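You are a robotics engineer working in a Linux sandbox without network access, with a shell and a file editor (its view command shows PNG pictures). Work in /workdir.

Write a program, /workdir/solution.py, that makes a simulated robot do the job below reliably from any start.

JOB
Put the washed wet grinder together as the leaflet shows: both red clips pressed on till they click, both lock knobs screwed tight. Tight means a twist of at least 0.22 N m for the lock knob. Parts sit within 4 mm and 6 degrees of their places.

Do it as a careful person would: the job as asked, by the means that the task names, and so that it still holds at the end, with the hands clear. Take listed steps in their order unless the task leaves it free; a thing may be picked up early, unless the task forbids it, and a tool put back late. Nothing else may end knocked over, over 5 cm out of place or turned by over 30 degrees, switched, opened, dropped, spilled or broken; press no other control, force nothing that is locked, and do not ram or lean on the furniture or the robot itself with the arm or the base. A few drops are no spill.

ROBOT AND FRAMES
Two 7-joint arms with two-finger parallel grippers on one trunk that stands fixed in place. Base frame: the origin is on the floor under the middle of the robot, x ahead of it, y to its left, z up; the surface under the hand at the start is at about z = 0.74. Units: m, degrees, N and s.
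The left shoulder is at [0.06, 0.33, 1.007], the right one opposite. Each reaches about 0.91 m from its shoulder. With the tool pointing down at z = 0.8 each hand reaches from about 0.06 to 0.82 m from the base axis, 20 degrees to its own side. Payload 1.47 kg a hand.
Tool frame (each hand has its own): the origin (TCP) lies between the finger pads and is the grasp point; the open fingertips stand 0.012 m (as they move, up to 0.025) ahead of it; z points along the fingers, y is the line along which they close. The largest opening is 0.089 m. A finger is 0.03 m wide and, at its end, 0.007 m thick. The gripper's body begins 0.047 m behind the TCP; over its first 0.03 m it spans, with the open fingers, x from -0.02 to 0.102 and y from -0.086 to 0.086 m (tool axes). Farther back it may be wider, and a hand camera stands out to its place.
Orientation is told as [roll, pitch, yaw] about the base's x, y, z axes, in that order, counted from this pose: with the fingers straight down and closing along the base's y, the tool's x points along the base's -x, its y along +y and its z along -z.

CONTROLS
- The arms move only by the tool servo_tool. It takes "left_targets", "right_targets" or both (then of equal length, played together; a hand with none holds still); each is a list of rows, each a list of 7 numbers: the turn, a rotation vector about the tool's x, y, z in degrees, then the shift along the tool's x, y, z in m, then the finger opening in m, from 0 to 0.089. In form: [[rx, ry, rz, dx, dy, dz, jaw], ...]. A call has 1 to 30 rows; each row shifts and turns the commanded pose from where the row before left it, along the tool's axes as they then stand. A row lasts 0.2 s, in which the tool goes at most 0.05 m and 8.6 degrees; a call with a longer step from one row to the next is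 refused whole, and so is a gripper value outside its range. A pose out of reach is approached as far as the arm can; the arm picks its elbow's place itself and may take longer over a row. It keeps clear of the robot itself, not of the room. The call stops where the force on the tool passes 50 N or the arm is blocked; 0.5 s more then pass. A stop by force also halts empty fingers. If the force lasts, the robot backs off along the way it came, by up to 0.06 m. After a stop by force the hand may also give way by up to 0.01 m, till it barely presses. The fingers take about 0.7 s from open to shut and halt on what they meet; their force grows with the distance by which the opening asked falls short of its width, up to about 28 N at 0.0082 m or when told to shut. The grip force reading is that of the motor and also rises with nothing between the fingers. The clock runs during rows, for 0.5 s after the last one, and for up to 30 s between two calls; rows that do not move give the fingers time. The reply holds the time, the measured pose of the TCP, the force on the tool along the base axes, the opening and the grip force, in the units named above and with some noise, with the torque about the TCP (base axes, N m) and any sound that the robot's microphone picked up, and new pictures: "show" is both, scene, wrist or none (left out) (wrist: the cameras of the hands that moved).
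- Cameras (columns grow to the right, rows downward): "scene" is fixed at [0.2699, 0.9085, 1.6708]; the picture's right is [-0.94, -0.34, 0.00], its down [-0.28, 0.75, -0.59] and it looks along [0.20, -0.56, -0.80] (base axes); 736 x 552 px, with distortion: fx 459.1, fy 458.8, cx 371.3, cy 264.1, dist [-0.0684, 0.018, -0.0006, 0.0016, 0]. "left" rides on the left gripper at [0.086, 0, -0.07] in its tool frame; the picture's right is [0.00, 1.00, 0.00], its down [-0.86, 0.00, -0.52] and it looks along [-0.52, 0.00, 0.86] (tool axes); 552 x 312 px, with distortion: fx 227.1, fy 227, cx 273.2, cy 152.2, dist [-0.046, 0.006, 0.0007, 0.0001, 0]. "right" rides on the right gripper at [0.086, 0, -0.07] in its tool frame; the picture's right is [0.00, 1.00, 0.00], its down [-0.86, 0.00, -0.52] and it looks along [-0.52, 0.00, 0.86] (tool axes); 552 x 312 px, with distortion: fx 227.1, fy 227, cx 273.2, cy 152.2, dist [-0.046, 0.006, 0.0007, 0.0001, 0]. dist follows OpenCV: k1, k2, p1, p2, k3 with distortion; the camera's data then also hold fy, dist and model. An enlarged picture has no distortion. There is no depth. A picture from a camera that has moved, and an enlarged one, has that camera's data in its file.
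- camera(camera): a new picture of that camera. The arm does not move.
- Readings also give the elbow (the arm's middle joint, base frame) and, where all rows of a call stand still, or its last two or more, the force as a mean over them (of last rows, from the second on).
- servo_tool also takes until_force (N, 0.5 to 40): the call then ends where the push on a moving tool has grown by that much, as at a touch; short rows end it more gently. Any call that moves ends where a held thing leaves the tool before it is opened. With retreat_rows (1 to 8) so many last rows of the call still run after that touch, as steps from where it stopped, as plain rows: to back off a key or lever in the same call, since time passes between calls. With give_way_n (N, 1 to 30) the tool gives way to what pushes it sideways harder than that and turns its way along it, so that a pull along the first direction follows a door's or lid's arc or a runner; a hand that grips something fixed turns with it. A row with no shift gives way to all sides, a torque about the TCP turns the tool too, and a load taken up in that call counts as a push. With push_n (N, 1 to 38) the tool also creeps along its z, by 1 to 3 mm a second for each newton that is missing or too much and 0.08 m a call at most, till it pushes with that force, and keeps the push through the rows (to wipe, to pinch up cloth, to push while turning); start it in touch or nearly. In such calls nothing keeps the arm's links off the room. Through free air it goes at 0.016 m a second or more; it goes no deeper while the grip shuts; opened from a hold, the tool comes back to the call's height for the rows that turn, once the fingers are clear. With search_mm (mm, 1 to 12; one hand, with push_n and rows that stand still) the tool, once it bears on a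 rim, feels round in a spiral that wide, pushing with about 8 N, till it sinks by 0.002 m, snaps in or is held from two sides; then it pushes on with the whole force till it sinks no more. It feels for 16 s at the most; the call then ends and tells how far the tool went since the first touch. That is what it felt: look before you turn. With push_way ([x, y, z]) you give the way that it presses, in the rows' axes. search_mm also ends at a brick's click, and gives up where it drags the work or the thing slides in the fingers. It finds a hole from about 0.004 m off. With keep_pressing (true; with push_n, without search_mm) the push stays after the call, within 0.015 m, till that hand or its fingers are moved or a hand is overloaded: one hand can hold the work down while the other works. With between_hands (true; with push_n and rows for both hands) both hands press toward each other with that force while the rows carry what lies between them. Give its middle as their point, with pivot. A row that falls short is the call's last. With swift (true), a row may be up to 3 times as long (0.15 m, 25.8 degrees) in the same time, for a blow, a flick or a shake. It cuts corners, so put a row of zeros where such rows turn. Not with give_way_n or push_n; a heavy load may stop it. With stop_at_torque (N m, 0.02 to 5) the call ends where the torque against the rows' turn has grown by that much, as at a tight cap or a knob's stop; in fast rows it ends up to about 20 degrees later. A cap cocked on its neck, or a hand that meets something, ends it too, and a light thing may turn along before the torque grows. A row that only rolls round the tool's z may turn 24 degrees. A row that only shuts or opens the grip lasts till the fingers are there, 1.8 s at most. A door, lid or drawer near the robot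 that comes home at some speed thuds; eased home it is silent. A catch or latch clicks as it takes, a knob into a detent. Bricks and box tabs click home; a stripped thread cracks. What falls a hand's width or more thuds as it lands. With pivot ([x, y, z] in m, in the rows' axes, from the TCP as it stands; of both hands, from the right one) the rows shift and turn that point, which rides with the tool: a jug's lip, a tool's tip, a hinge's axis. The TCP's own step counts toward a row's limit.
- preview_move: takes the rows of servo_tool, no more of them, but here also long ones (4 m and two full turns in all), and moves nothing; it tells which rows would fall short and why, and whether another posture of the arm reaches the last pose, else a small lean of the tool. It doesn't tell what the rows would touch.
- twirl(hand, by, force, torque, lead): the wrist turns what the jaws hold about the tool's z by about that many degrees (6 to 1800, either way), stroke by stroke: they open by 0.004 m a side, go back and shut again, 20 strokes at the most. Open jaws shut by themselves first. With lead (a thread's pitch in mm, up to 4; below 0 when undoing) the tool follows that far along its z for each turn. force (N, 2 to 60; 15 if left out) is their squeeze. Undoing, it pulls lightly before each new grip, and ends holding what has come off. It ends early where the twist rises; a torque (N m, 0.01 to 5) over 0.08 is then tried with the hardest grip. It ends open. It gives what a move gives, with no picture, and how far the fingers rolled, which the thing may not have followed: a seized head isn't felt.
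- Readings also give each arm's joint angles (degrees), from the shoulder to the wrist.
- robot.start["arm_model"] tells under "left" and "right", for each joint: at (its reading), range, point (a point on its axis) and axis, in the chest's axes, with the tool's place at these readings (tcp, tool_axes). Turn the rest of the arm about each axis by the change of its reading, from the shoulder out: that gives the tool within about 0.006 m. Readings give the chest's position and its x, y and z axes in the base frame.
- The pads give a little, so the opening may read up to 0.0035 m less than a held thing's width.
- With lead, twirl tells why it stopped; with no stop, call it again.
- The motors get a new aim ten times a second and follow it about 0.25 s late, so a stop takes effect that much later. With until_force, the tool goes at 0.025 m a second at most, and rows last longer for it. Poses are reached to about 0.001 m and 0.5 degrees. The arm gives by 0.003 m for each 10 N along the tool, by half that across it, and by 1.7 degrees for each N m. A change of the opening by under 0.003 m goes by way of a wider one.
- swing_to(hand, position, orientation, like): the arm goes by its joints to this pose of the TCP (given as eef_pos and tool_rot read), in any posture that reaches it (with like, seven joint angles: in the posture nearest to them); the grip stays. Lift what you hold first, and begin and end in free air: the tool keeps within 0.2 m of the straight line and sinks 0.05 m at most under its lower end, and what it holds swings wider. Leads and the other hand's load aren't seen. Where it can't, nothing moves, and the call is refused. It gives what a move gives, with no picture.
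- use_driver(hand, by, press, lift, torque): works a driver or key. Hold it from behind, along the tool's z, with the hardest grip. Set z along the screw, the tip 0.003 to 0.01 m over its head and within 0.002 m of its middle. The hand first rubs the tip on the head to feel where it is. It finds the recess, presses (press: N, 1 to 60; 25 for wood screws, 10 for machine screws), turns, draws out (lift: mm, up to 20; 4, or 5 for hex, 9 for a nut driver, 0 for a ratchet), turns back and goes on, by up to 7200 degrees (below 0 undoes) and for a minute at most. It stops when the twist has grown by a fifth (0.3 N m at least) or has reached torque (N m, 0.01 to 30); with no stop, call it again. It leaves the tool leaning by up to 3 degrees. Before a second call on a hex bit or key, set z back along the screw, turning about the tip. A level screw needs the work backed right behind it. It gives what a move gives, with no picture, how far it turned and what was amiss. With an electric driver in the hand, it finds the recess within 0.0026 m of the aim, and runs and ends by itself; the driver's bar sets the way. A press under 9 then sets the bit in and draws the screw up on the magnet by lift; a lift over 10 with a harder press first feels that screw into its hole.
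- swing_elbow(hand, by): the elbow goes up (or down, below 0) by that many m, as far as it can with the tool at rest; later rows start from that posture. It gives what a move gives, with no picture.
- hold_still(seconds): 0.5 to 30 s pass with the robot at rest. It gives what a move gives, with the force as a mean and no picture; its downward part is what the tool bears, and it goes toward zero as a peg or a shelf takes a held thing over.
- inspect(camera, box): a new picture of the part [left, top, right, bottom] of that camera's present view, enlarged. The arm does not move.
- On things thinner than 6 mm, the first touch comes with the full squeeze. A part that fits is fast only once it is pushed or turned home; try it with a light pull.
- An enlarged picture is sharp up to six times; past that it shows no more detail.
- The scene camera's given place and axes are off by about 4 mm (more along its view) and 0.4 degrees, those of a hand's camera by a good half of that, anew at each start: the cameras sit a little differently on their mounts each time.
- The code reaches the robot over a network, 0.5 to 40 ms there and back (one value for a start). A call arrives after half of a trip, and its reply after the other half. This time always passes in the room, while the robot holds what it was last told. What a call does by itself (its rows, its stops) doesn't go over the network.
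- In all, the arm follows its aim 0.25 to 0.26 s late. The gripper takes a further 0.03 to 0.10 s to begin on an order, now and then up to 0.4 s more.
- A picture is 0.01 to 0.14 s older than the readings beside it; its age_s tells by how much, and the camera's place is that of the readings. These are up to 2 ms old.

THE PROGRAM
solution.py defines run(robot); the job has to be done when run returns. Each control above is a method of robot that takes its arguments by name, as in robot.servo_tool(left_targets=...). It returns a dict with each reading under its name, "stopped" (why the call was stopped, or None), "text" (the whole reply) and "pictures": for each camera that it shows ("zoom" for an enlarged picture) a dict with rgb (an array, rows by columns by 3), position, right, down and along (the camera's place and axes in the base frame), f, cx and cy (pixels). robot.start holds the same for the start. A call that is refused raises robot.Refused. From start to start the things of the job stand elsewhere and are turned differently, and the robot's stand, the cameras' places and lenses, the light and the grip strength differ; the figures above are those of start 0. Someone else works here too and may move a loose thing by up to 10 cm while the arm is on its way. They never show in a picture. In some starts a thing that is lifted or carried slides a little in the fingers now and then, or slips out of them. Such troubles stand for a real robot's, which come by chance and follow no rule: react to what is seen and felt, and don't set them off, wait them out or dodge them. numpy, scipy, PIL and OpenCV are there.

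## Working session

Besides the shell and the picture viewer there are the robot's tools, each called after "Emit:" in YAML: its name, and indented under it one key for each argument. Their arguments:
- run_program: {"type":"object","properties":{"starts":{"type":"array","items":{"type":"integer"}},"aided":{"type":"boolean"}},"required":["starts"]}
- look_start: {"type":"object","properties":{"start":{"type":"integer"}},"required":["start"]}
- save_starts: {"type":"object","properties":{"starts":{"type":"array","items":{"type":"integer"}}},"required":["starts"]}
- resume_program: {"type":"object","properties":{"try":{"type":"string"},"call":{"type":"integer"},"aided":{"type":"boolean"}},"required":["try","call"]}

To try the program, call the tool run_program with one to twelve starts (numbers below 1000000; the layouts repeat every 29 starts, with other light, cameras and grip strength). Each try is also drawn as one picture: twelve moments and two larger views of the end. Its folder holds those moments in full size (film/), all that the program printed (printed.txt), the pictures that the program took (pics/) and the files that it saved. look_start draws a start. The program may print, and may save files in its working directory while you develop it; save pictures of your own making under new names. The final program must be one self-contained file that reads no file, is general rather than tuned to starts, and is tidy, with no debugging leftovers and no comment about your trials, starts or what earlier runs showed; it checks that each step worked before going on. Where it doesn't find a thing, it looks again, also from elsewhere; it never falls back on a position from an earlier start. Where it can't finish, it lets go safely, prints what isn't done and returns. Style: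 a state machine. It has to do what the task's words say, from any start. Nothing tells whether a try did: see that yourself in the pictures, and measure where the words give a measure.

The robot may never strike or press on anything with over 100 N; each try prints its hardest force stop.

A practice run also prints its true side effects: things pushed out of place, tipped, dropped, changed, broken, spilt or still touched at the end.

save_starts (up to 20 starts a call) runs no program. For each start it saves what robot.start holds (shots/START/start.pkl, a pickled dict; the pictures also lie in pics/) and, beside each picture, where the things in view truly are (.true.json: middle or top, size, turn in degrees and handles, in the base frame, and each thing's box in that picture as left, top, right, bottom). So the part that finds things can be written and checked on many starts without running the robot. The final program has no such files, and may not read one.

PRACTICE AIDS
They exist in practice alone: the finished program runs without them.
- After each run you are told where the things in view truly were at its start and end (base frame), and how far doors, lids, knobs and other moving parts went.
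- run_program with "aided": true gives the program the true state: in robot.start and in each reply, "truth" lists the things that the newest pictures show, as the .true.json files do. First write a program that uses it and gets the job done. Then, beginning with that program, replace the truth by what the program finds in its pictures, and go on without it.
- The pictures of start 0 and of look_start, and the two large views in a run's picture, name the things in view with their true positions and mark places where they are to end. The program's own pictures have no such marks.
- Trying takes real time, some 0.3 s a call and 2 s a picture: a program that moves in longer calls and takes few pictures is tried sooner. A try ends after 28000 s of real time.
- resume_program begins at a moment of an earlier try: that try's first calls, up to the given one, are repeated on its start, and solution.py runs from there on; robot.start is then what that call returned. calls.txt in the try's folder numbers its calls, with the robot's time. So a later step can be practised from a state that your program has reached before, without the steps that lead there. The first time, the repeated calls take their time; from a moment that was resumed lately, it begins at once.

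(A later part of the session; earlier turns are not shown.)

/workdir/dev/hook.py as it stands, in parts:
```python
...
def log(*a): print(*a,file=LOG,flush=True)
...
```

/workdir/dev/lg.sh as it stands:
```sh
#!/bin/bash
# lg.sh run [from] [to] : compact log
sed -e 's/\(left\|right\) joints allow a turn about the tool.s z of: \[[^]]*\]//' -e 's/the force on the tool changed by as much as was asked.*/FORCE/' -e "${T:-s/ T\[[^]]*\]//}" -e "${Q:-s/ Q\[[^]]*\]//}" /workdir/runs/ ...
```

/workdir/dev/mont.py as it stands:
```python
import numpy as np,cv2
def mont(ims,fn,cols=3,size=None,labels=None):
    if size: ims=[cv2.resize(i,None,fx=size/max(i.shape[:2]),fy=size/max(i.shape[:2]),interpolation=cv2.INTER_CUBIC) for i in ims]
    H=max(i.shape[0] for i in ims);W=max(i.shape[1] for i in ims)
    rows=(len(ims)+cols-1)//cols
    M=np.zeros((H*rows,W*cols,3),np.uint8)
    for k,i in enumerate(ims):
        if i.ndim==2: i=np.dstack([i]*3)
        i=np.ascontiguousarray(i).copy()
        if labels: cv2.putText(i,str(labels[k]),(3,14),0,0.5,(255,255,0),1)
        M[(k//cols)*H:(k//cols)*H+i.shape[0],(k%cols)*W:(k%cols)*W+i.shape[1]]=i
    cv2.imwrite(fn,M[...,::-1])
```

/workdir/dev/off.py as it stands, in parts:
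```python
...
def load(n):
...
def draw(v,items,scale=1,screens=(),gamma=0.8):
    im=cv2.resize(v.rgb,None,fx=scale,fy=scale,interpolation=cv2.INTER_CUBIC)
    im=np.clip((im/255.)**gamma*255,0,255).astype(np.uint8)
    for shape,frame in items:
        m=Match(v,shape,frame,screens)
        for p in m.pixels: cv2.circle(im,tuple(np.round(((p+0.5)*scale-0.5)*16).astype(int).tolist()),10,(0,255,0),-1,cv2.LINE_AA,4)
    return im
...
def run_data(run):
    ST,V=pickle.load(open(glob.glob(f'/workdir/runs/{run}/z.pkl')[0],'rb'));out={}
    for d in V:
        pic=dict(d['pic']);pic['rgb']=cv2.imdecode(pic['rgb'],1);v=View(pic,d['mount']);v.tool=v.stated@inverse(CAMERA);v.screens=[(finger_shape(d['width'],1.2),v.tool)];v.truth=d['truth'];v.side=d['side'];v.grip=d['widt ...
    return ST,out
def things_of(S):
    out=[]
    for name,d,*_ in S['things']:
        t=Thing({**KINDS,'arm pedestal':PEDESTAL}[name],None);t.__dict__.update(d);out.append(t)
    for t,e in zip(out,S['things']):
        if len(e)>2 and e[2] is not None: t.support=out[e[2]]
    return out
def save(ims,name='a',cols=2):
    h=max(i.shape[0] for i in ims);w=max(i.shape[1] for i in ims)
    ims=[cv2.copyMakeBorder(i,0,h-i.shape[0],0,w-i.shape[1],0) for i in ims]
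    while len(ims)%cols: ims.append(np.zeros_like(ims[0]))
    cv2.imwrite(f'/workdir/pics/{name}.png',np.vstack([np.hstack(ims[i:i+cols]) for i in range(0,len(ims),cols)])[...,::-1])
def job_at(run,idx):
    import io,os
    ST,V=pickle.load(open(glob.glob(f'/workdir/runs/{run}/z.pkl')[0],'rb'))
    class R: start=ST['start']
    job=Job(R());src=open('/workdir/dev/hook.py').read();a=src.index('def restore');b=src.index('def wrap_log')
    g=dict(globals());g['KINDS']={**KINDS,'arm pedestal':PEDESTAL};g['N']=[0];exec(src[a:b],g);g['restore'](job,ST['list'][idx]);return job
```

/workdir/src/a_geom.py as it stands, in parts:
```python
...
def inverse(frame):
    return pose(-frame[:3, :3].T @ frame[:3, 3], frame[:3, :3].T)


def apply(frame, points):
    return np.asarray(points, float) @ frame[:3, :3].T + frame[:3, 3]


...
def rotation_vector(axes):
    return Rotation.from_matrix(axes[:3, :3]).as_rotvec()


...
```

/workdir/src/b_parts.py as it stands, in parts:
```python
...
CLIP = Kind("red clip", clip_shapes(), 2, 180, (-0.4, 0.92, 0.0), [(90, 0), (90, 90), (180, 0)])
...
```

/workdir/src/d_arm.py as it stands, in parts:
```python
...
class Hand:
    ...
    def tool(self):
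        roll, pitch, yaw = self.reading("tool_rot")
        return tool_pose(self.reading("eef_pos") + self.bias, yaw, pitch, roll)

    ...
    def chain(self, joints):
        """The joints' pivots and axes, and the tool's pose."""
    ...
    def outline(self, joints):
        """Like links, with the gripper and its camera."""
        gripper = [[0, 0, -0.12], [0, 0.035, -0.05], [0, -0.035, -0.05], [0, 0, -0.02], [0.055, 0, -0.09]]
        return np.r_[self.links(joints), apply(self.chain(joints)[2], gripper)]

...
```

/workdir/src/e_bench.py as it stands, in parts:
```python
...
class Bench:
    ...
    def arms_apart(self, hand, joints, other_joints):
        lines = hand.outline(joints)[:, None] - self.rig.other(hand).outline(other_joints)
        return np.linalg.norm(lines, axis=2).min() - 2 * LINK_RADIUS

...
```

```bash
cd /workdir; grep -n "PLAN" runs/025_start35/log.txt | grep clip; W=170 dev/lg.sh 025_start35 545 700 | grep -E "PLAN|measure_|shortfall|heard|FORCE|SETB|left at"; echo "### 39";  W=170 dev/lg.sh 025_start39 470 870 | grep -E "PLAN|measure_|shortfall|heard|FORCE|SETB|left at"
```

```text
458: PLAN 2s red clip left cost 2.1 pitch 0  from [375.9 -21.1 -0.0] h-178.2 l0.0 to [548.0 153.1 172.9] h-90.0 l0.1
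634: PLAN 3s red clip left cost 3.2 pitch 0  from [376.2 -22.9 -0.0] h-178.3 l0.0 to [551.7 312.1 173.4] h-91.9 l0.3
680: PLAN 1s red clip left cost 2.5 pitch 0  from [346.6 90.0 -0.0] h-178.8 l0.0 to [546.8 153.3 173.4] h88.4 l0.1
 measure_slide 0.2s [0.68 0.7  0.7 ] slide [-0.0 -0.0 0.0][0.0 0.0 0.0] at [546.2 154.0 248.6] h-91.6 l0.8 
 measure_slide 0.2s [0.7  0.71 0.71] slide [-0.0 -0.0 0.0][0.0 -0.0 0.0] at [546.1 153.8 204.8] h-91.6 l0.6 
 measure_support 0.8s [0.64 0.73 0.69 0.75] [548.6 233.0 120.2] h88.5 l0.1 
  455 t1079 servo l n11 {'until_force': 6} p[548.8 157.6 207.3] F[0.4 -1.0 2.8] w26.9 g25 stopped in row 9 (left hand): FORCE
 shortfall 3.7
 shortfall 1.1
 measure_slide 0.1s [0.69 0.7  0.7 ] slide [-0.0 -0.0 0.0][0.0 0.0 -0.0] at [547.0 154.6 249.0] h-91.2 l0.7 
 measure_slide 0.2s [0.69 0.7  0.7 ] slide [-0.0 -0.0 0.0][0.0 -0.0 -0.0] at [546.0 153.0 204.5] h-91.2 l0.7 
 measure_support 0.8s [0.64 0.76 0.71 0.74] [548.6 233.1 120.3] h88.2 l0.2 
  474 t1114 servo l n11 {'until_force': 6} p[551.0 157.5 207.2] F[-0.3 -0.6 3.3] w26.9 g25 stopped in row 9 (left hand): FORCE
 shortfall 3.6
 shortfall 1.2
 measure_slide 0.2s [0.68 0.69 0.69] slide [-0.0 -0.0 0.0][0.0 -0.0 -0.0] at [545.8 154.1 248.9] h-91.7 l0.8 
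 measure_slide 0.1s [0.69 0.71 0.71] slide [-0.0 -0.0 0.0][-0.0 0.0 0.0] at [544.8 154.2 205.5] h-91.7 l0.8 
 measure_support 0.7s [0.62 0.75 0.7  0.74] [548.8 233.1 120.0] h88.1 l0.3 
  493 t1149 servo l n11 {'until_force': 6} p[548.8 155.5 207.5] F[0.3 -1.1 2.3] w26.9 g25 stopped in row 9 (left hand): FORCE
 shortfall 4.0
 shortfall 0.8
!! SETBACK the red clip doesn't go on
  500 t1171 servo l n10 {'until_force': 6} p[380.4 -22.9 30.2] F[0.0 -0.6 0.7] w26.9 g25 stopped in row 10 (left hand): FORCE
 left at [376.1 -20.9 -0.4] h-178.7 l0.8 off [0.1 -0.3 -0.4][-0.1 0.2 -0.1]
 PLAN 3s red clip left cost 3.2 pitch 0  from [376.2 -22.9 -0.0] h-178.3 l0.0 to [551.7 312.1 173.4] h-91.9 l0.3
 measure_grip 0.1s [376.4 -22.6 -0.0] h-178.4 l0.0 
 measure_slide 0.1s [0.83 0.91 0.91] slide [0.0 0.0 -0.1][-0.0 -1.9 -0.2] at [551.6 311.8 247.9] h-92.2 l1.8 
 measure_slide 0.1s [0.92 0.93 0.93] slide [0.0 -0.0 0.0][0.0 0.0 -0.0] at [551.2 312.0 205.4] h-92.2 l0.4 
 measure_support 0.9s [0.65 0.77 0.71 0.75] [549.0 232.4 120.2] h88.4 l0.1 
  532 t1242 servo l n11 {'until_force': 6} p[551.6 309.2 200.7] F[-0.5 0.3 2.0] w26.7 g25 heard: snap | stopped in row 11 (left hand): FORCE
 shortfall -2.4
 shortfall -2.4
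 left at [551.3 312.2 170.7] h-91.3 l0.7 off [-0.5 0.0 -2.4][-0.2 -0.5 0.3]
 measure_fitted 0.2s [0.9] [551.9 312.3 171.3] h-91.6 l2.8 
 PLAN 1s red clip left cost 2.5 pitch 0  from [346.6 90.0 -0.0] h-178.8 l0.0 to [546.8 153.3 173.4] h88.4 l0.1
 measure_grip 0.1s [346.9 90.3 -0.0] h-179.3 l0.0 
 measure_slide 0.2s [0.84 0.85 0.85] slide [0.0 -0.0 0.0][-0.0 -0.0 -0.0] at [547.6 153.7 249.0] h88.3 l0.4 
### 39
 PLAN 1s red clip left cost 7.5 pitch 34  from [287.4 40.9 0.0] h70.6 l0.0 to [446.9 148.2 173.5] h-90.6 l0.2
 measure_grip 0.1s [289.1 41.6 0.0] h69.0 l0.0 
 measure_slide 0.1s [0.71 0.81 0.81] slide [0.3 0.9 5.2][0.2 3.0 0.9] at [447.9 147.4 254.8] h-89.7 l3.1 
 measure_slide 0.2s [0.85 0.85 0.85] slide [-0.0 0.0 0.0][-0.0 -0.0 -0.0] at [446.4 148.9 204.2] h-90.4 l0.5 
 measure_support 0.7s [0.56 0.18 0.72 0.84] [448.1 227.4 120.4] h89.2 l0.2 
  424 t949 servo l n11 {'until_force': 6} p[445.7 163.0 211.7] F[-0.9 0.8 2.5] w27.2 g28 stopped in row 6 (left hand): FORCE
 shortfall 9.4
  426 t954 servo l n9 {'until_force': 9} p[445.4 162.5 210.1] F[-0.7 0.1 4.1] w27.2 g28 stopped in row 9 (left hand): FORCE
 shortfall 8.1
 measure_slide 0.1s [0.82 0.84 0.84] slide [-0.0 0.0 0.0][-0.0 0.0 -0.0] at [446.2 148.6 247.5] h-90.8 l0.5 
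 measure_slide 0.1s [0.85 0.84 0.84] slide [-0.0 0.0 0.0][-0.0 -0.0 -0.0] at [447.5 148.6 204.5] h-90.7 l0.5 
 measure_support 0.5s [0.76 0.7 ] [448.3 228.3 120.7] h88.9 l0.1 
  443 t983 servo l n11 {'until_force': 6} p[444.5 165.1 210.8] F[-1.0 0.8 2.2] w27.2 g28 stopped in row 6 (left hand): FORCE
 shortfall 8.6
  445 t988 servo l n9 {'until_force': 9} p[446.4 165.3 210.0] F[-0.1 0.4 3.6] w27.2 g28 stopped in row 9 (left hand): FORCE
 shortfall 7.8
 measure_slide 0.2s [0.82 0.84 0.84] slide [-0.0 0.0 0.0][-0.0 0.0 -0.0] at [446.0 148.9 249.3] h-91.1 l0.5 
 measure_slide 0.2s [0.85 0.86 0.86] slide [-0.0 0.0 0.0][-0.0 -0.0 -0.0] at [447.2 150.3 204.4] h-91.1 l0.6 
 measure_support 0.9s [0.75 0.71 0.67 0.47] [447.7 228.3 120.6] h90.4 l0.1 
  462 t1019 servo l n11 {'until_force': 6} p[446.4 162.4 211.1] F[-0.2 0.9 2.6] w27.2 g28 stopped in row 6 (left hand): FORCE
 shortfall 9.2
 shortfall 5.9
 measure_slide 0.2s [0.83 0.85 0.85] slide [-0.0 0.0 0.0][-0.0 -0.0 -0.0] at [447.5 149.0 249.7] h-89.6 l0.7 
 measure_slide 0.2s [0.85 0.84 0.84] slide [-0.0 0.0 0.0][-0.0 -0.0 -0.0] at [449.3 148.9 205.7] h-89.6 l0.7 
 measure_support 0.7s [0.76 0.94 0.74] [447.8 228.6 120.6] h90.2 l0.5 
  481 t1058 servo l n11 {'until_force': 6} p[446.7 163.6 209.9] F[-0.5 0.4 2.7] w27.2 g27 stopped in row 7 (left hand): FORCE
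 shortfall 8.6
  483 t1063 servo l n8 {'until_force': 9} p[446.3 162.9 208.9] F[-0.7 -0.3 5.0] w27.2 g27 stopped in row 8 (left hand): FORCE
 shortfall 7.3
 measure_slide 0.2s [0.83 0.84 0.84] slide [-0.0 0.0 0.0][-0.0 0.0 -0.0] at [446.6 149.8 247.0] h-90.1 l0.8 
 measure_slide 0.2s [0.86 0.85 0.85] slide [-0.0 0.0 0.0][-0.0 0.0 -0.0] at [446.4 149.9 204.3] h-90.1 l0.8 
 measure_support 0.6s [0.68 0.56 0.64 0.57] [448.6 228.3 120.9] h89.4 l0.7 
  500 t1092 servo l n11 {'until_force': 6} p[445.2 163.1 211.5] F[-1.0 0.3 1.9] w26.8 g28 stopped in row 5 (left hand): FORCE
 shortfall 9.7
 shortfall 6.5
 measure_slide 0.1s [0.84 0.85 0.85] slide [-0.0 0.0 0.0][-0.0 -0.0 -0.0] at [447.5 149.1 247.5] h-90.9 l1.0 
 measure_slide 0.2s [0.85 0.85 0.85] slide [-0.0 0.0 0.0][-0.0 0.0 -0.0] at [446.9 148.4 203.9] h-90.4 l1.0 
 measure_support 0.6s [0.74 0.38 0.72] [448.4 228.9 121.2] h89.0 l0.6 
  519 t1126 servo l n11 {'until_force': 6} p[444.8 167.3 211.6] F[-0.1 0.3 2.0] w26.8 g28 stopped in row 6 (left hand): FORCE
 shortfall 9.2
 shortfall 7.1
!! SETBACK the red clip doesn't go on
  530 t1156 servo l n10 {'until_force': 6} p[285.2 26.0 34.5] F[-1.0 -0.1 0.3] w26.8 g28 stopped in row 7 (left hand): FORCE
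 left at [288.5 41.0 6.0] h68.9 l0.8 off [-0.7 0.4 6.0][0.0 0.1 -0.1]
 PLAN 7s red clip right cost 7.4 pitch 12 RELAY from [290.4 39.1 0.0] h69.0 l0.0 to [355.4 -84.1 0.0] h45.0 l0.0
 measure_grip 0.1s [289.7 40.1 -0.0] h69.3 l0.0 
  558 t1230 servo r n11 {'until_force': 6} p[355.4 -82.6 29.8] F[-0.2 -0.7 1.0] w16.5 g28 stopped in row 10 (right hand): FORCE
 left at [357.4 -84.1 -0.2] h45.1 l0.2 off [1.4 -1.5 -0.2][-0.1 -0.0 0.1]
 PLAN 1s red clip right cost 3.5 pitch 0  from [357.8 -84.7 -0.0] h45.5 l0.0 to [447.0 149.1 173.4] h89.0 l0.6
 measure_grip 0.1s [356.7 -86.6 0.0] h46.0 l0.0 
 measure_slide 0.2s [0.78 0.84 0.84] slide [1.4 0.0 1.2][-0.1 -1.3 -1.0] at [445.5 148.5 250.1] h87.8 l2.2 
 measure_slide 0.1s [0.89 0.9  0.9 ] slide [0.0 0.0 0.0][0.0 -0.0 0.0] at [446.3 149.0 204.0] h88.8 l0.7 
 measure_support 0.7s [0.62 0.74 0.68 0.7 ] [448.6 229.5 121.7] h89.3 l0.4 
  590 t1295 servo r n11 {'until_force': 6} p[447.8 153.6 204.7] F[0.1 1.3 1.7] w26.9 g28 stopped in row 10 (right hand): FORCE
 shortfall 3.3
  592 t1300 servo r n9 {'until_force': 9} p[448.9 153.3 203.8] F[-0.1 -1.0 4.1] w26.9 g28 stopped in row 9 (right hand): FORCE
 shortfall 2.6
 measure_slide 0.2s [0.85 0.85 0.85] slide [0.0 0.0 0.0][0.0 -0.0 0.0] at [446.4 150.5 249.4] h89.6 l0.5 
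 measure_slide 0.2s [0.88 0.89 0.89] slide [0.0 0.0 0.0][-0.0 -0.0 0.0] at [448.1 148.8 204.7] h89.6 l0.9 
 measure_support 0.6s [0.65 0.75 0.7  0.71] [448.8 229.4 122.0] h89.6 l0.1 
  609 t1330 servo r n11 {'until_force': 6} p[449.4 152.6 200.1] F[-0.9 0.4 1.4] w26.9 g29 heard: snap | stopped in row 11 (right hand): FORCE
 shortfall -1.9
 shortfall -1.9
 left at [449.5 148.8 173.0] h89.6 l0.6 off [-1.3 -1.1 -1.9][0.0 -0.3 -0.0]
 measure_fitted 0.2s [0.87] [448.8 149.7 174.3] h89.9 l0.6 
 PLAN 1s green wiper left cost 1.7 pitch 0  from [532.1 768.1 -0.0] h-89.9 l0.0 to [508.8 229.0 129.3] h-90.4 l0.1
 measure_grip 0.1s [532.3 768.3 -0.0] h-88.7 l0.0 
 measure_slide 0.1s [0.32 0.65 0.65] slide [-0.4 -1.0 -2.2][-2.5 0.2 -1.0] at [508.7 229.2 220.9] h-91.1 l2.7 
 measure_slide 0.7s [0.42 0.51 0.51 0.17 0.13 0.26 0.11] slide [-0.0 -0.0 0.0][0.0 0.0 -0.0] at [509.6 227.8 177.1] h-90.5 l0.4 
 measure_support 1.0s [0.62 0.73 0.64 0.71] [448.7 229.1 120.3] h89.6 l0.3 
!! SETBACK the green wiper met nothing at its place
 shortfall -3.6
  650 t1426 servo l n10 {'until_force': 6} p[529.2 767.5 47.0] F[-0.7 -0.2 0.3] w18.0 g27 stopped in row 10 (left hand): FORCE
 left at [531.5 767.5 -0.8] h-88.6 l0.4 off [0.8 -0.8 -0.8][0.2 0.1 0.1]
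 PLAN 1s green wiper left cost 2.8 pitch 0  from [276.0 719.4 0.0] h-149.4 l0.0 to [388.8 229.6 127.9] h89.6 l0.3
 measure_grip 0.1s [276.9 720.9 -0.0] h-149.6 l0.0 
 measure_slide 0.2s [0.63 0.73 0.73] slide [0.1 0.5 -0.0][-0.1 -0.1 -0.1] at [390.6 229.9 222.2] h89.5 l0.3 
 measure_slide 0.2s [0.7  0.75 0.75] slide [0.0 -0.3 -0.2][-0.6 -0.0 0.4] at [389.7 229.6 177.5] h89.9 l0.6 
 measure_support 0.9s [0.63 0.64 0.68 0.67] [448.0 228.8 120.4] h90.4 l0.2 
  685 t1500 servo l n20 {'until_force': 6} p[392.2 228.6 168.7] F[-0.5 -0.6 2.2] w17.9 g27 stopped in row 20 (left hand): FORCE
 shortfall -2.6
 left at [388.0 228.5 125.1] h90.6 l0.5 off [0.1 0.0 -2.6][-0.2 0.1 0.1]
 measure_fitted 0.2s [0.69] [387.8 228.6 126.1] h89.7 l0.4 
 PLAN 0s green wiper left cost 1.6 pitch 0  from [531.2 767.2 -0.0] h-88.5 l0.0 to [508.0 229.3 128.0] h-89.6 l0.2
```

```bash
cd /workdir; T="s/xxx//" W=190 dev/lg.sh 025_start39 776 803 | grep -v "^=="; T="s/xxx//" W=190 dev/lg.sh 025_start35 690 722 | grep -v "^==";  T="s/xxx//" W=190 dev/lg.sh 025_start35 466 497 | grep -E "measure|  39[89]|  400"
export OMP_NUM_THREADS=1 OPENBLAS_NUM_THREADS=1
cat > /tmp/v.py <<'E'
exec(open('/workdir/dev/off.py').read())
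ims=[]
for run,first in (('025_start35',375),('025_start39',400)):
    ST,V=run_data(run);L=ST['list']
    i=next(i for i,S in enumerate(L) if S['state']=='take' and S['n']>=first-10)
    print(run,i,L[i]['n'])
    for j in (i,i+2,i+3):
        n0,n1=L[j]['n'],L[j+1]['n'];S=L[j+1];th=things_of(S)[S['move']['thing']]
        k=[k for k in sorted(V) if n0<k<=n1][0];v=V[k]
        ims.append(draw(v,[(CLIP.look,v.tool@th.in_hand)]))
save(ims,cols=3)
E
python3 /tmp/v.py
```

```text
  623 t1362 servo l n1  p[529.0 768.7 82.5] F[-0.1 -0.3 0.7] T[-3.0 -2.0 -2.0] w34.8 g0 
 sight_closely 0.2s green wiper 0.64 q0.64 m0.5 s1.00 [532.3 768.9 -0.0] h-89.8 l0.0 
  625 t1367 servo l n10 {'until_force': 7} p[530.9 769.0 45.8] F[0.0 0.9 -0.6] T[3.0 3.0 0.0] w34.8 g0 
  626 t1369 servo l n1  p[531.0 768.6 45.8] F[0.0 -0.3 0.4] T[-2.0 1.0 2.0] w18.0 g28 
  627 t1370 servo l n1  p[531.0 768.6 45.8] F[0.2 0.0 -1.1] T[2.0 2.0 0.0] w18.0 g28 
 measure_grip 0.1s [532.3 768.3 -0.0] h-88.7 l0.0 
  629 t1374 servo l n4  p[530.9 770.2 69.9] F[0.5 0.1 -0.7] T[2.0 1.0 -1.0] w18.0 g22 
  630 t1379 servo l n21  p[509.1 228.5 268.5] F[0.1 -0.3 0.0] T[1.0 1.0 -3.0] w18.0 g28 
  631 t1381 servo l n1  p[509.3 228.9 268.7] F[-0.2 0.7 -0.6] T[-2.0 3.0 0.0] w18.0 g28 
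 measure_slide 0.1s [0.32 0.65 0.65] slide [-0.4 -1.0 -2.2][-2.5 0.2 -1.0] at [508.7 229.2 220.9] h-91.1 l2.7 
  633 t1384 servo l n1  p[508.8 228.9 268.7] F[-0.7 0.7 0.0] T[-2.0 1.0 2.0] w18.0 g28 
  636 t1389 servo l n9 {'until_force': 7} p[507.3 227.8 225.0] F[0.4 -0.2 0.6] T[-2.0 -1.0 2.0] w18.0 g28 
  637 t1391 servo l n1  p[507.3 227.8 225.0] F[0.9 -0.5 0.1] T[1.0 2.0 1.0] w18.0 g28 
 measure_slide 0.7s [0.42 0.51 0.51 0.17 0.13 0.26 0.11] slide [-0.0 -0.0 0.0][0.0 0.0 -0.0] at [509.6 227.8 177.1] h-90.5 l0.4 
  639 t1395 servo l n1  p[507.4 227.8 224.9] F[-0.1 1.2 -1.2] T[-3.0 0.0 1.0] w18.0 g28 
 measure_support 1.0s [0.62 0.73 0.64 0.71] [448.7 229.1 120.3] h89.6 l0.3 
  642 t1400 servo l n2 {'until_force': 7} p[508.7 228.0 215.1] F[0.2 -0.3 -1.0] T[3.0 2.0 1.0] w18.0 g28 
  643 t1401 servo l n1 {'until_force': 7} p[507.5 228.9 209.4] F[0.2 -0.1 -0.3] T[0.0 -1.0 -1.0] w18.0 g28 
  644 t1403 servo l n1 {'until_force': 7} p[506.8 228.0 205.8] F[-0.8 0.4 -0.6] T[0.0 4.0 -1.0] w18.0 g28 
  645 t1408 servo l n20 {'until_force': 6} p[506.4 229.5 171.7] F[0.1 -0.7 4.4] T[2.0 16.0 1.0] w18.0 g28 
!! SETBACK the green wiper met nothing at its place
 shortfall -3.6
  546 t1273 servo l n7 {'until_force': 7} p[344.4 90.1 30.4] F[-1.4 -0.4 -0.9] T[1.0 3.0 0.0] w44.4 g0 
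  547 t1275 servo l n1  p[344.2 90.1 30.5] F[1.1 0.0 0.3] T[0.0 1.0 -1.0] w27.0 g25 
  548 t1276 servo l n1  p[344.2 90.1 30.5] F[0.3 -0.1 1.3] T[-1.0 0.0 1.0] w27.0 g26 
 measure_grip 0.1s [346.9 90.3 -0.0] h-179.3 l0.0 
  550 t1280 servo l n4  p[343.0 89.8 55.4] F[-0.2 0.0 -0.2] T[1.0 -1.0 0.0] w27.0 g25 
  551 t1288 servo l n30  p[494.4 128.1 293.6] F[-0.1 -0.2 -0.5] T[4.0 3.0 -1.0] w27.0 g24 
  552 t1291 servo l n11  p[547.2 155.8 279.5] F[0.1 0.2 -0.3] T[-3.0 2.0 0.0] w27.0 g25 
  553 t1293 servo l n1  p[547.1 155.7 279.5] F[0.6 -0.4 -0.4] T[-1.0 2.0 -1.0] w27.0 g25 
 measure_slide 0.2s [0.84 0.85 0.85] slide [0.0 -0.0 0.0][-0.0 -0.0 -0.0] at [547.6 153.7 249.0] h88.3 l0.4 
  555 t1296 servo l n1  p[547.3 156.0 279.4] F[1.4 -0.1 0.5] T[1.0 -1.0 3.0] w27.0 g25 
  558 t1301 servo l n9 {'until_force': 7} p[545.6 155.0 235.7] F[0.4 -0.2 0.2] T[0.0 2.0 -2.0] w27.0 g25 
  559 t1302 servo l n1  p[545.5 155.0 235.9] F[-0.1 -0.4 -0.2] T[-2.0 -1.0 1.0] w27.0 g24 
 measure_slide 0.1s [0.89 0.89 0.89] slide [0.0 -0.0 0.0][0.0 -0.0 -0.0] at [545.7 152.2 205.0] h88.3 l0.5 
  561 t1306 servo l n1  p[545.3 154.8 235.5] F[-0.3 0.0 0.0] T[-2.0 -3.0 0.0] w27.0 g25 
 measure_support 0.6s [0.64 0.71 0.67 0.74] [549.3 232.2 120.2] h88.3 l0.6 
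  564 t1311 servo l n2 {'until_force': 7} p[547.4 156.3 226.7] F[0.2 0.2 0.0] T[4.0 -3.0 1.0] w27.0 g25 
  565 t1312 servo l n1 {'until_force': 7} p[548.0 156.5 221.3] F[0.0 -0.2 1.2] T[1.0 1.0 -1.0] w27.0 g25 
  566 t1314 servo l n1 {'until_force': 7} p[548.7 155.2 217.2] F[0.0 0.6 0.2] T[0.0 1.0 2.0] w27.0 g25 
  567 t1318 servo l n11 {'until_force': 6} p[548.4 154.5 201.6] F[-1.1 -1.4 2.1] T[3.0 1.0 1.0] w27.0 g25 heard: snap | stopped in row 11 (left hand): FORCE
  568 t1319 servo l n1  p[548.2 154.6 201.6] F[0.0 -2.7 2.6] T[4.0 4.0 0.0] w27.0 g25 
 shortfall -2.6
 shortfall -2.6
  569 t1321 servo l n1  p[548.3 155.5 200.6] F[-0.3 0.7 1.8] T[-1.0 -3.0 0.0] w34.5 g0 
  570 t1323 servo l n5 {'until_force': 10} p[547.9 157.1 223.8] F[0.0 -0.5 0.0] T[1.0 0.0 -1.0] w34.5 g0 
  571 t1325 servo l n4  p[547.1 155.8 253.2] F[0.2 -0.3 -0.3] T[2.0 -1.0 2.0] w34.5 g0 
 left at [548.4 152.2 171.1] h88.3 l0.6 off [-1.0 -1.0 -2.6][-0.0 -0.4 0.0]
 measure_grip 0.1s [376.2 -21.2 -0.0] h-178.5 l0.0 
 measure_slide 0.1s [0.61 0.65 0.65] slide [-0.3 -0.2 0.1][-0.0 1.2 -0.5] at [548.0 153.4 247.6] h-90.6 l1.0 
 measure_slide 0.1s [0.65 0.7  0.7 ] slide [0.3 -0.2 -0.2][-0.1 -0.2 0.0] at [548.6 152.3 203.3] h-90.1 l0.4 
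 measure_support 0.6s [0.63 0.71 0.69 0.74] [548.0 232.2 120.1] h89.9 l0.3 
  398 t965 servo l n11 {'until_force': 6} p[550.0 155.7 207.4] F[-0.5 0.0 2.3] T[1.0 4.0 0.0] w26.9 g25 stopped in row 9 (left hand): FORCE
  399 t966 servo l n1  p[550.1 156.2 207.4] F[0.1 -1.0 2.3] T[-2.0 0.0 5.0] w26.9 g25 
  400 t970 servo l n9 {'until_force': 9} p[551.3 155.1 204.3] F[-1.5 -1.6 10.8] T[-9.0 15.0 2.0] w26.9 g25 
025_start35 81 377
025_start39 82 398
```

View /workdir/pics/a.png

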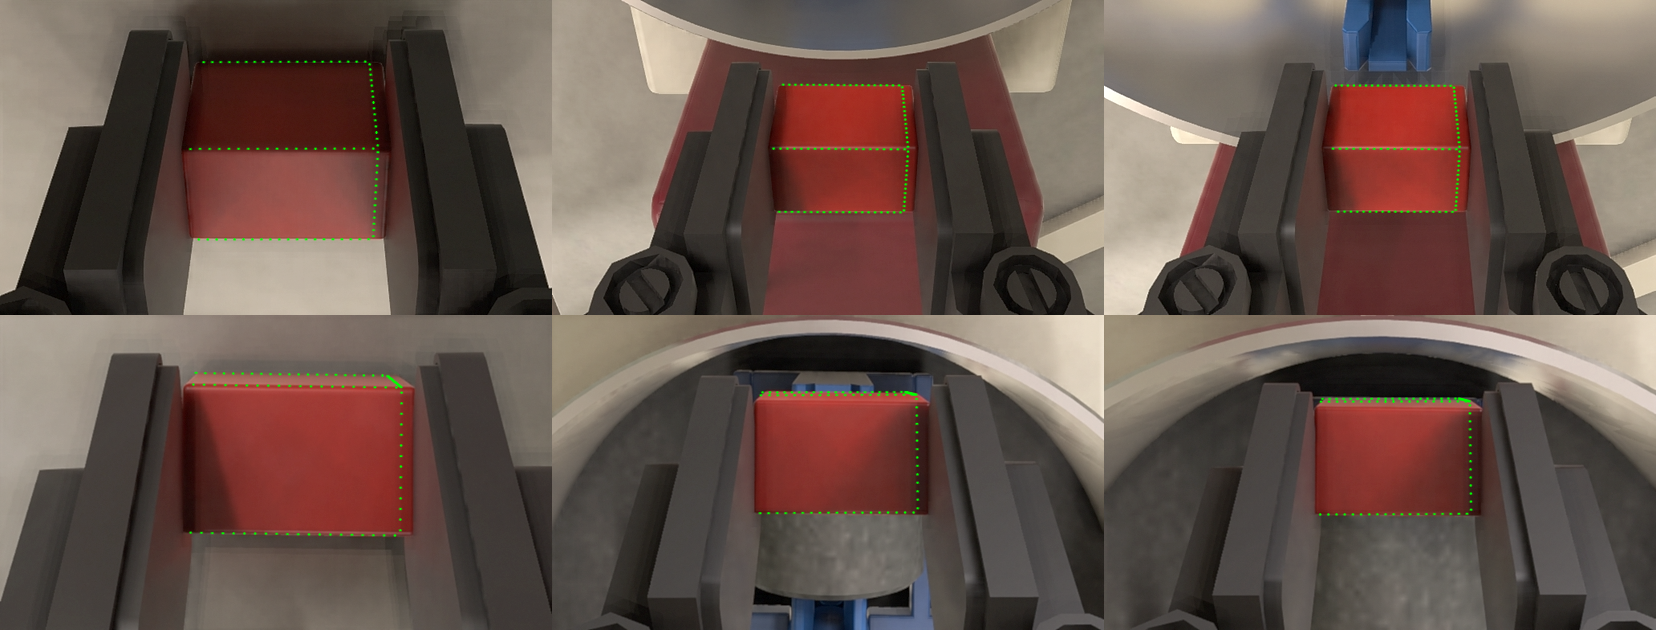

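```bash
cd /workdir; export OMP_NUM_THREADS=1 OPENBLAS_NUM_THREADS=1
cat > /tmp/t.py <<'E'
exec(open('/workdir/dev/off.py').read())
import collections,re
D=collections.defaultdict(list)
for run in sorted(glob.glob('/workdir/runs/025_*/z.pkl')):
    ST,V=pickle.load(open(run,'rb'));L=ST['list'];row=[]
    for i,S in enumerate(L):
        if S['state']=='lift':
            th=things_of(S)[S['move']['thing']];nom=inverse(S['move']['grip']['frame'])
            m=th.kind.middle;dy=(apply(th.in_hand,m)-apply(nom,m))*1000
            r=np.degrees(rotation_vector(th.in_hand@inverse(nom)))
            D[th.kind.name].append(np.r_[dy,r]);row.append(f"{S['move']['hand'][0]}{th.kind.name.split()[1][:4]} {dy[1]:.1f}")
    print(run.split('/')[3],' '.join(row))
for k,v in D.items(): v=np.array(v);print(k,len(v),'mean',v.mean(0).round(1),'sd',v.std(0).round(1),'max',np.abs(v).max(0).round(1))
for run in sorted(glob.glob('/workdir/runs/02[345]_*/log.txt')):
    name=run.split('/')[3];Q={}
    lines=open(run).read().split('\n')
    if not any('meet the other arm' in l for l in lines): continue
    job=job_at(name,0) if glob.glob(f'/workdir/runs/{name}/z.pkl') else None
    if job is None: continue
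    for l in lines:
        m=re.match(r'\s+(\d+) t\d+ \w+ ([lr]) .* Q\[([^]]*)\]',l)
        if m:
            Q[m.group(2)]=np.radians([float(x) for x in m.group(3).split()])
            if 'meet the other arm' in l and len(Q)==2:
                a,b=job.rig.left,job.rig.right
                up=lambda h,q: np.r_[h.outline(q),np.linspace(h.shoulder,h.chain(q)[0][2],7)]
                d=np.linalg.norm(up(a,Q['l'])[:,None]-up(b,Q['r']),axis=2);i=np.unravel_index(d.argmin(),d.shape)
                print(name,m.group(1),m.group(2),'now %.3f with upper %.3f'%(job.bench.arms_apart(a,Q['l'],Q['r'])+0.12,d.min()),i,d.shape)
print(job.rig.left.pivots.round(3))
E
python3 /tmp/t.py
```

```text
025_start29 lcoup 0.0 ldrum 2.6 lbush 0.1 lcrad -0.1 rston 0.1 rston 0.1 lston 0.1 lclip -0.2 rclip -0.3 lclip 0.4 lwipe 0.1 lwipe -0.1 llid 0.1 rarm 0.1 lknob 0.0 rknob 0.2
025_start31 rcoup -0.2 ldrum 2.7 lbush 0.3 lcrad 0.1 rston -0.1 lston 0.2 lston 0.3 lclip 0.3 lclip 0.5 lwipe 0.2 lwipe 0.1 lwipe 0.3 llid 0.1 rarm 0.1 rknob -0.2 rknob 0.0
025_start33 rcoup -0.0 ldrum 2.5 lbush 0.1 lcrad -0.1 lston 0.2 rston -0.0 lclip 0.4 lclip -0.2 lwipe 0.2 lwipe -0.0 llid -0.1 rarm -0.1 lknob 0.1 rknob 0.6
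025_start34 rcoup -0.0 ldrum 2.6 lbush 0.1 lcrad 0.1 rston 0.1 rston 0.1 lston 0.3 lclip 0.2 rclip -0.7 lclip 0.1 lwipe 0.2 lwipe -0.1 llid 0.0 rarm -0.1 rknob -0.1 rknob -0.1
025_start35 lcoup 0.0 ldrum 2.6 lbush 0.4 lcrad 0.0 rston 0.0 lston 0.3 rston 0.1 lston 0.3 lclip -1.6 lclip 0.4 lclip 0.5 lwipe 0.1 lwipe 0.2 llid 0.0 rarm -0.1 rknob -0.0 rknob 0.0
025_start36 rcoup -0.1 ldrum 2.4 lbush 0.0 lcrad -0.1 lston -0.0 rston -0.1 lston -0.0 rclip -0.2 lclip -0.1 lwipe 0.1 lwipe 0.1 llid -0.1 larm -0.1 lknob -0.0 rknob -0.3
025_start37 lcoup 0.0 ldrum 2.8 lbush 0.3 lcrad 0.1 lston -0.0 rston 0.1 lston 0.2 lclip 0.2 rclip -0.7 lclip 0.5 lwipe 0.1 lwipe 0.3 llid -0.1 rarm -0.0 rknob -0.2 lknob 0.0 rknob 0.1 lknob 0.2
025_start38 lcoup 0.0 ldrum 2.5 rbush -0.1 lcrad -0.2 rston -0.2 lston -0.3 lston -0.0 lclip -0.1 rclip 0.5 lclip -0.0 lwipe 0.2 lwipe -0.0 llid -0.0 larm -0.0 rknob 0.1 lknob -0.0 rknob -0.2 rknob -0.1 rknob 0.0 rknob 0.3 rknob -0.5 rknob 0.1 rknob 0.2 rknob 0.3 rknob 0.6 rknob 0.1
025_start39 rcoup -0.0 ldrum 2.4 rbush -0.1 lcrad -0.0 lston 0.0 rston -0.2 lclip 0.6 lclip -1.7 rclip -0.3 rclip 0.2 lwipe -0.0 lwipe 0.2 lwipe 0.2 llid -0.1 rarm -0.2 rknob 0.2 lknob -0.0 rknob 0.3
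025_start40 lcoup 0.1 ldrum 2.6 lbush 0.2 lcrad 0.0 rston 0.2 lston 0.1 rston 0.1 lston 0.1 lclip -0.7 lclip 0.5 lwipe -0.0 lwipe 0.1 llid 0.1 rarm 0.1 lknob 0.5 rknob -0.4
black coupler 10 mean [-0.1 -0.   0.3 -0.  -0.1 -0.1] sd [0.7 0.1 0.8 0.2 0.1 0.3] max [1.4 0.2 1.8 0.3 0.3 0.5]
grinder drum 10 mean [-0.2  2.6  1.  -0.6  0.1 -0.9] sd [0.3 0.1 0.7 0.  0.1 0.6] max [0.7 2.8 1.8 0.7 0.2 2. ]
white bush 10 mean [-0.2  0.1  0.4 -0.  -0.  -0. ] sd [0.9 0.1 0.9 0.2 0.1 0.2] max [1.9 0.4 1.9 0.4 0.3 0.4]
roller cradle 10 mean [ 0.4 -0.   0.1  0.  -0.  -0.1] sd [0.7 0.1 1.5 0.2 0.2 0.2] max [1.3 0.2 2.7 0.3 0.3 0.4]
roller stone 30 mean [-0.4  0.1  0.3 -0.   0.  -0. ] sd [0.8 0.1 0.8 0.2 0.1 0.3] max [2.3 0.3 2.4 0.4 0.4 1. ]
red clip 27 mean [-0.6 -0.1 -0.  -0.  -0.1 -0.1] sd [1.  0.6 0.8 0.3 0.1 0.7] max [2.4 1.7 2.2 1.1 0.3 2.5]
green wiper 22 mean [-0.3  0.1  0.1 -0.  -0.  -0.2] sd [0.7 0.1 0.9 0.1 0.2 0.7] max [1.9 0.3 1.9 0.3 0.4 2.2]
drum lid 10 mean [ 0.3  0.   0.1  0.  -0.1 -0.1] sd [0.6 0.1 0.7 0.2 0.1 0.2] max [1.2 0.1 1.2 0.2 0.2 0.5]
lock arm 10 mean [-0.4 -0.   0.1 -0.   0.  -0. ] sd [0.9 0.1 0.6 0.2 0.2 0.1] max [1.6 0.2 1.2 0.3 0.3 0.2]
lock knob 33 mean [-0.3  0.1  0.   0.  -0.  -0. ] sd [0.8 0.2 0.9 0.2 0.2 0.1] max [1.8 0.6 2.4 0.3 0.3 0.3]
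023_start12 527 r now 0.282 with upper 0.142 (np.int64(28), np.int64(14)) (34, 34)
024_start1 196 r now 0.233 with upper 0.175 (np.int64(29), np.int64(14)) (34, 34)
024_start13 284 l now 0.234 with upper 0.162 (np.int64(14), np.int64(27)) (34, 34)
024_start13 286 l now 0.233 with upper 0.162 (np.int64(14), np.int64(27)) (34, 34)
024_start13 287 l now 0.234 with upper 0.162 (np.int64(14), np.int64(27)) (34, 34)
024_start13 289 l now 0.233 with upper 0.162 (np.int64(14), np.int64(27)) (34, 34)
024_start13 290 l now 0.233 with upper 0.162 (np.int64(14), np.int64(27)) (34, 34)
024_start13 292 l now 0.233 with upper 0.162 (np.int64(14), np.int64(27)) (34, 34)
024_start13 293 l now 0.233 with upper 0.162 (np.int64(14), np.int64(27)) (34, 34)
024_start13 295 l now 0.233 with upper 0.162 (np.int64(14), np.int64(27)) (34, 34)
024_start13 296 l now 0.233 with upper 0.162 (np.int64(14), np.int64(27)) (34, 34)
024_start13 298 l now 0.233 with upper 0.162 (np.int64(14), np.int64(27)) (34, 34)
024_start13 299 l now 0.233 with upper 0.162 (np.int64(14), np.int64(27)) (34, 34)
024_start13 301 l now 0.233 with upper 0.162 (np.int64(14), np.int64(27)) (34, 34)
024_start13 302 l now 0.233 with upper 0.162 (np.int64(14), np.int64(27)) (34, 34)
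024_start13 304 l now 0.233 with upper 0.162 (np.int64(14), np.int64(27)) (34, 34)
024_start13 305 l now 0.233 with upper 0.162 (np.int64(14), np.int64(27)) (34, 34)
024_start13 307 l now 0.233 with upper 0.162 (np.int64(14), np.int64(27)) (34, 34)
024_start13 308 l now 0.233 with upper 0.162 (np.int64(14), np.int64(27)) (34, 34)
024_start13 310 l now 0.233 with upper 0.162 (np.int64(14), np.int64(27)) (34, 34)
024_start13 311 l now 0.233 with upper 0.162 (np.int64(14), np.int64(27)) (34, 34)
024_start13 313 l now 0.228 with upper 0.160 (np.int64(14), np.int64(27)) (34, 34)
024_start13 315 l now 0.228 with upper 0.160 (np.int64(14), np.int64(27)) (34, 34)
024_start13 317 l now 0.216 with upper 0.161 (np.int64(14), np.int64(27)) (34, 34)
024_start13 319 l now 0.216 with upper 0.161 (np.int64(14), np.int64(27)) (34, 34)
024_start13 320 l now 0.216 with upper 0.161 (np.int64(14), np.int64(27)) (34, 34)
024_start13 322 l now 0.216 with upper 0.161 (np.int64(14), np.int64(27)) (34, 34)
025_start38 199 r now 0.155 with upper 0.155 (np.int64(5), np.int64(14)) (34, 34)
025_start38 202 r now 0.154 with upper 0.154 (np.int64(4), np.int64(14)) (34, 34)
[[0.06  0.33  1.007]
 [0.06  0.33  1.007]
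 [0.002 0.405 1.284]
 [0.042 0.375 1.301]
 [0.315 0.164 1.367]
 [0.315 0.164 1.367]
 [0.374 0.116 1.27 ]]
```

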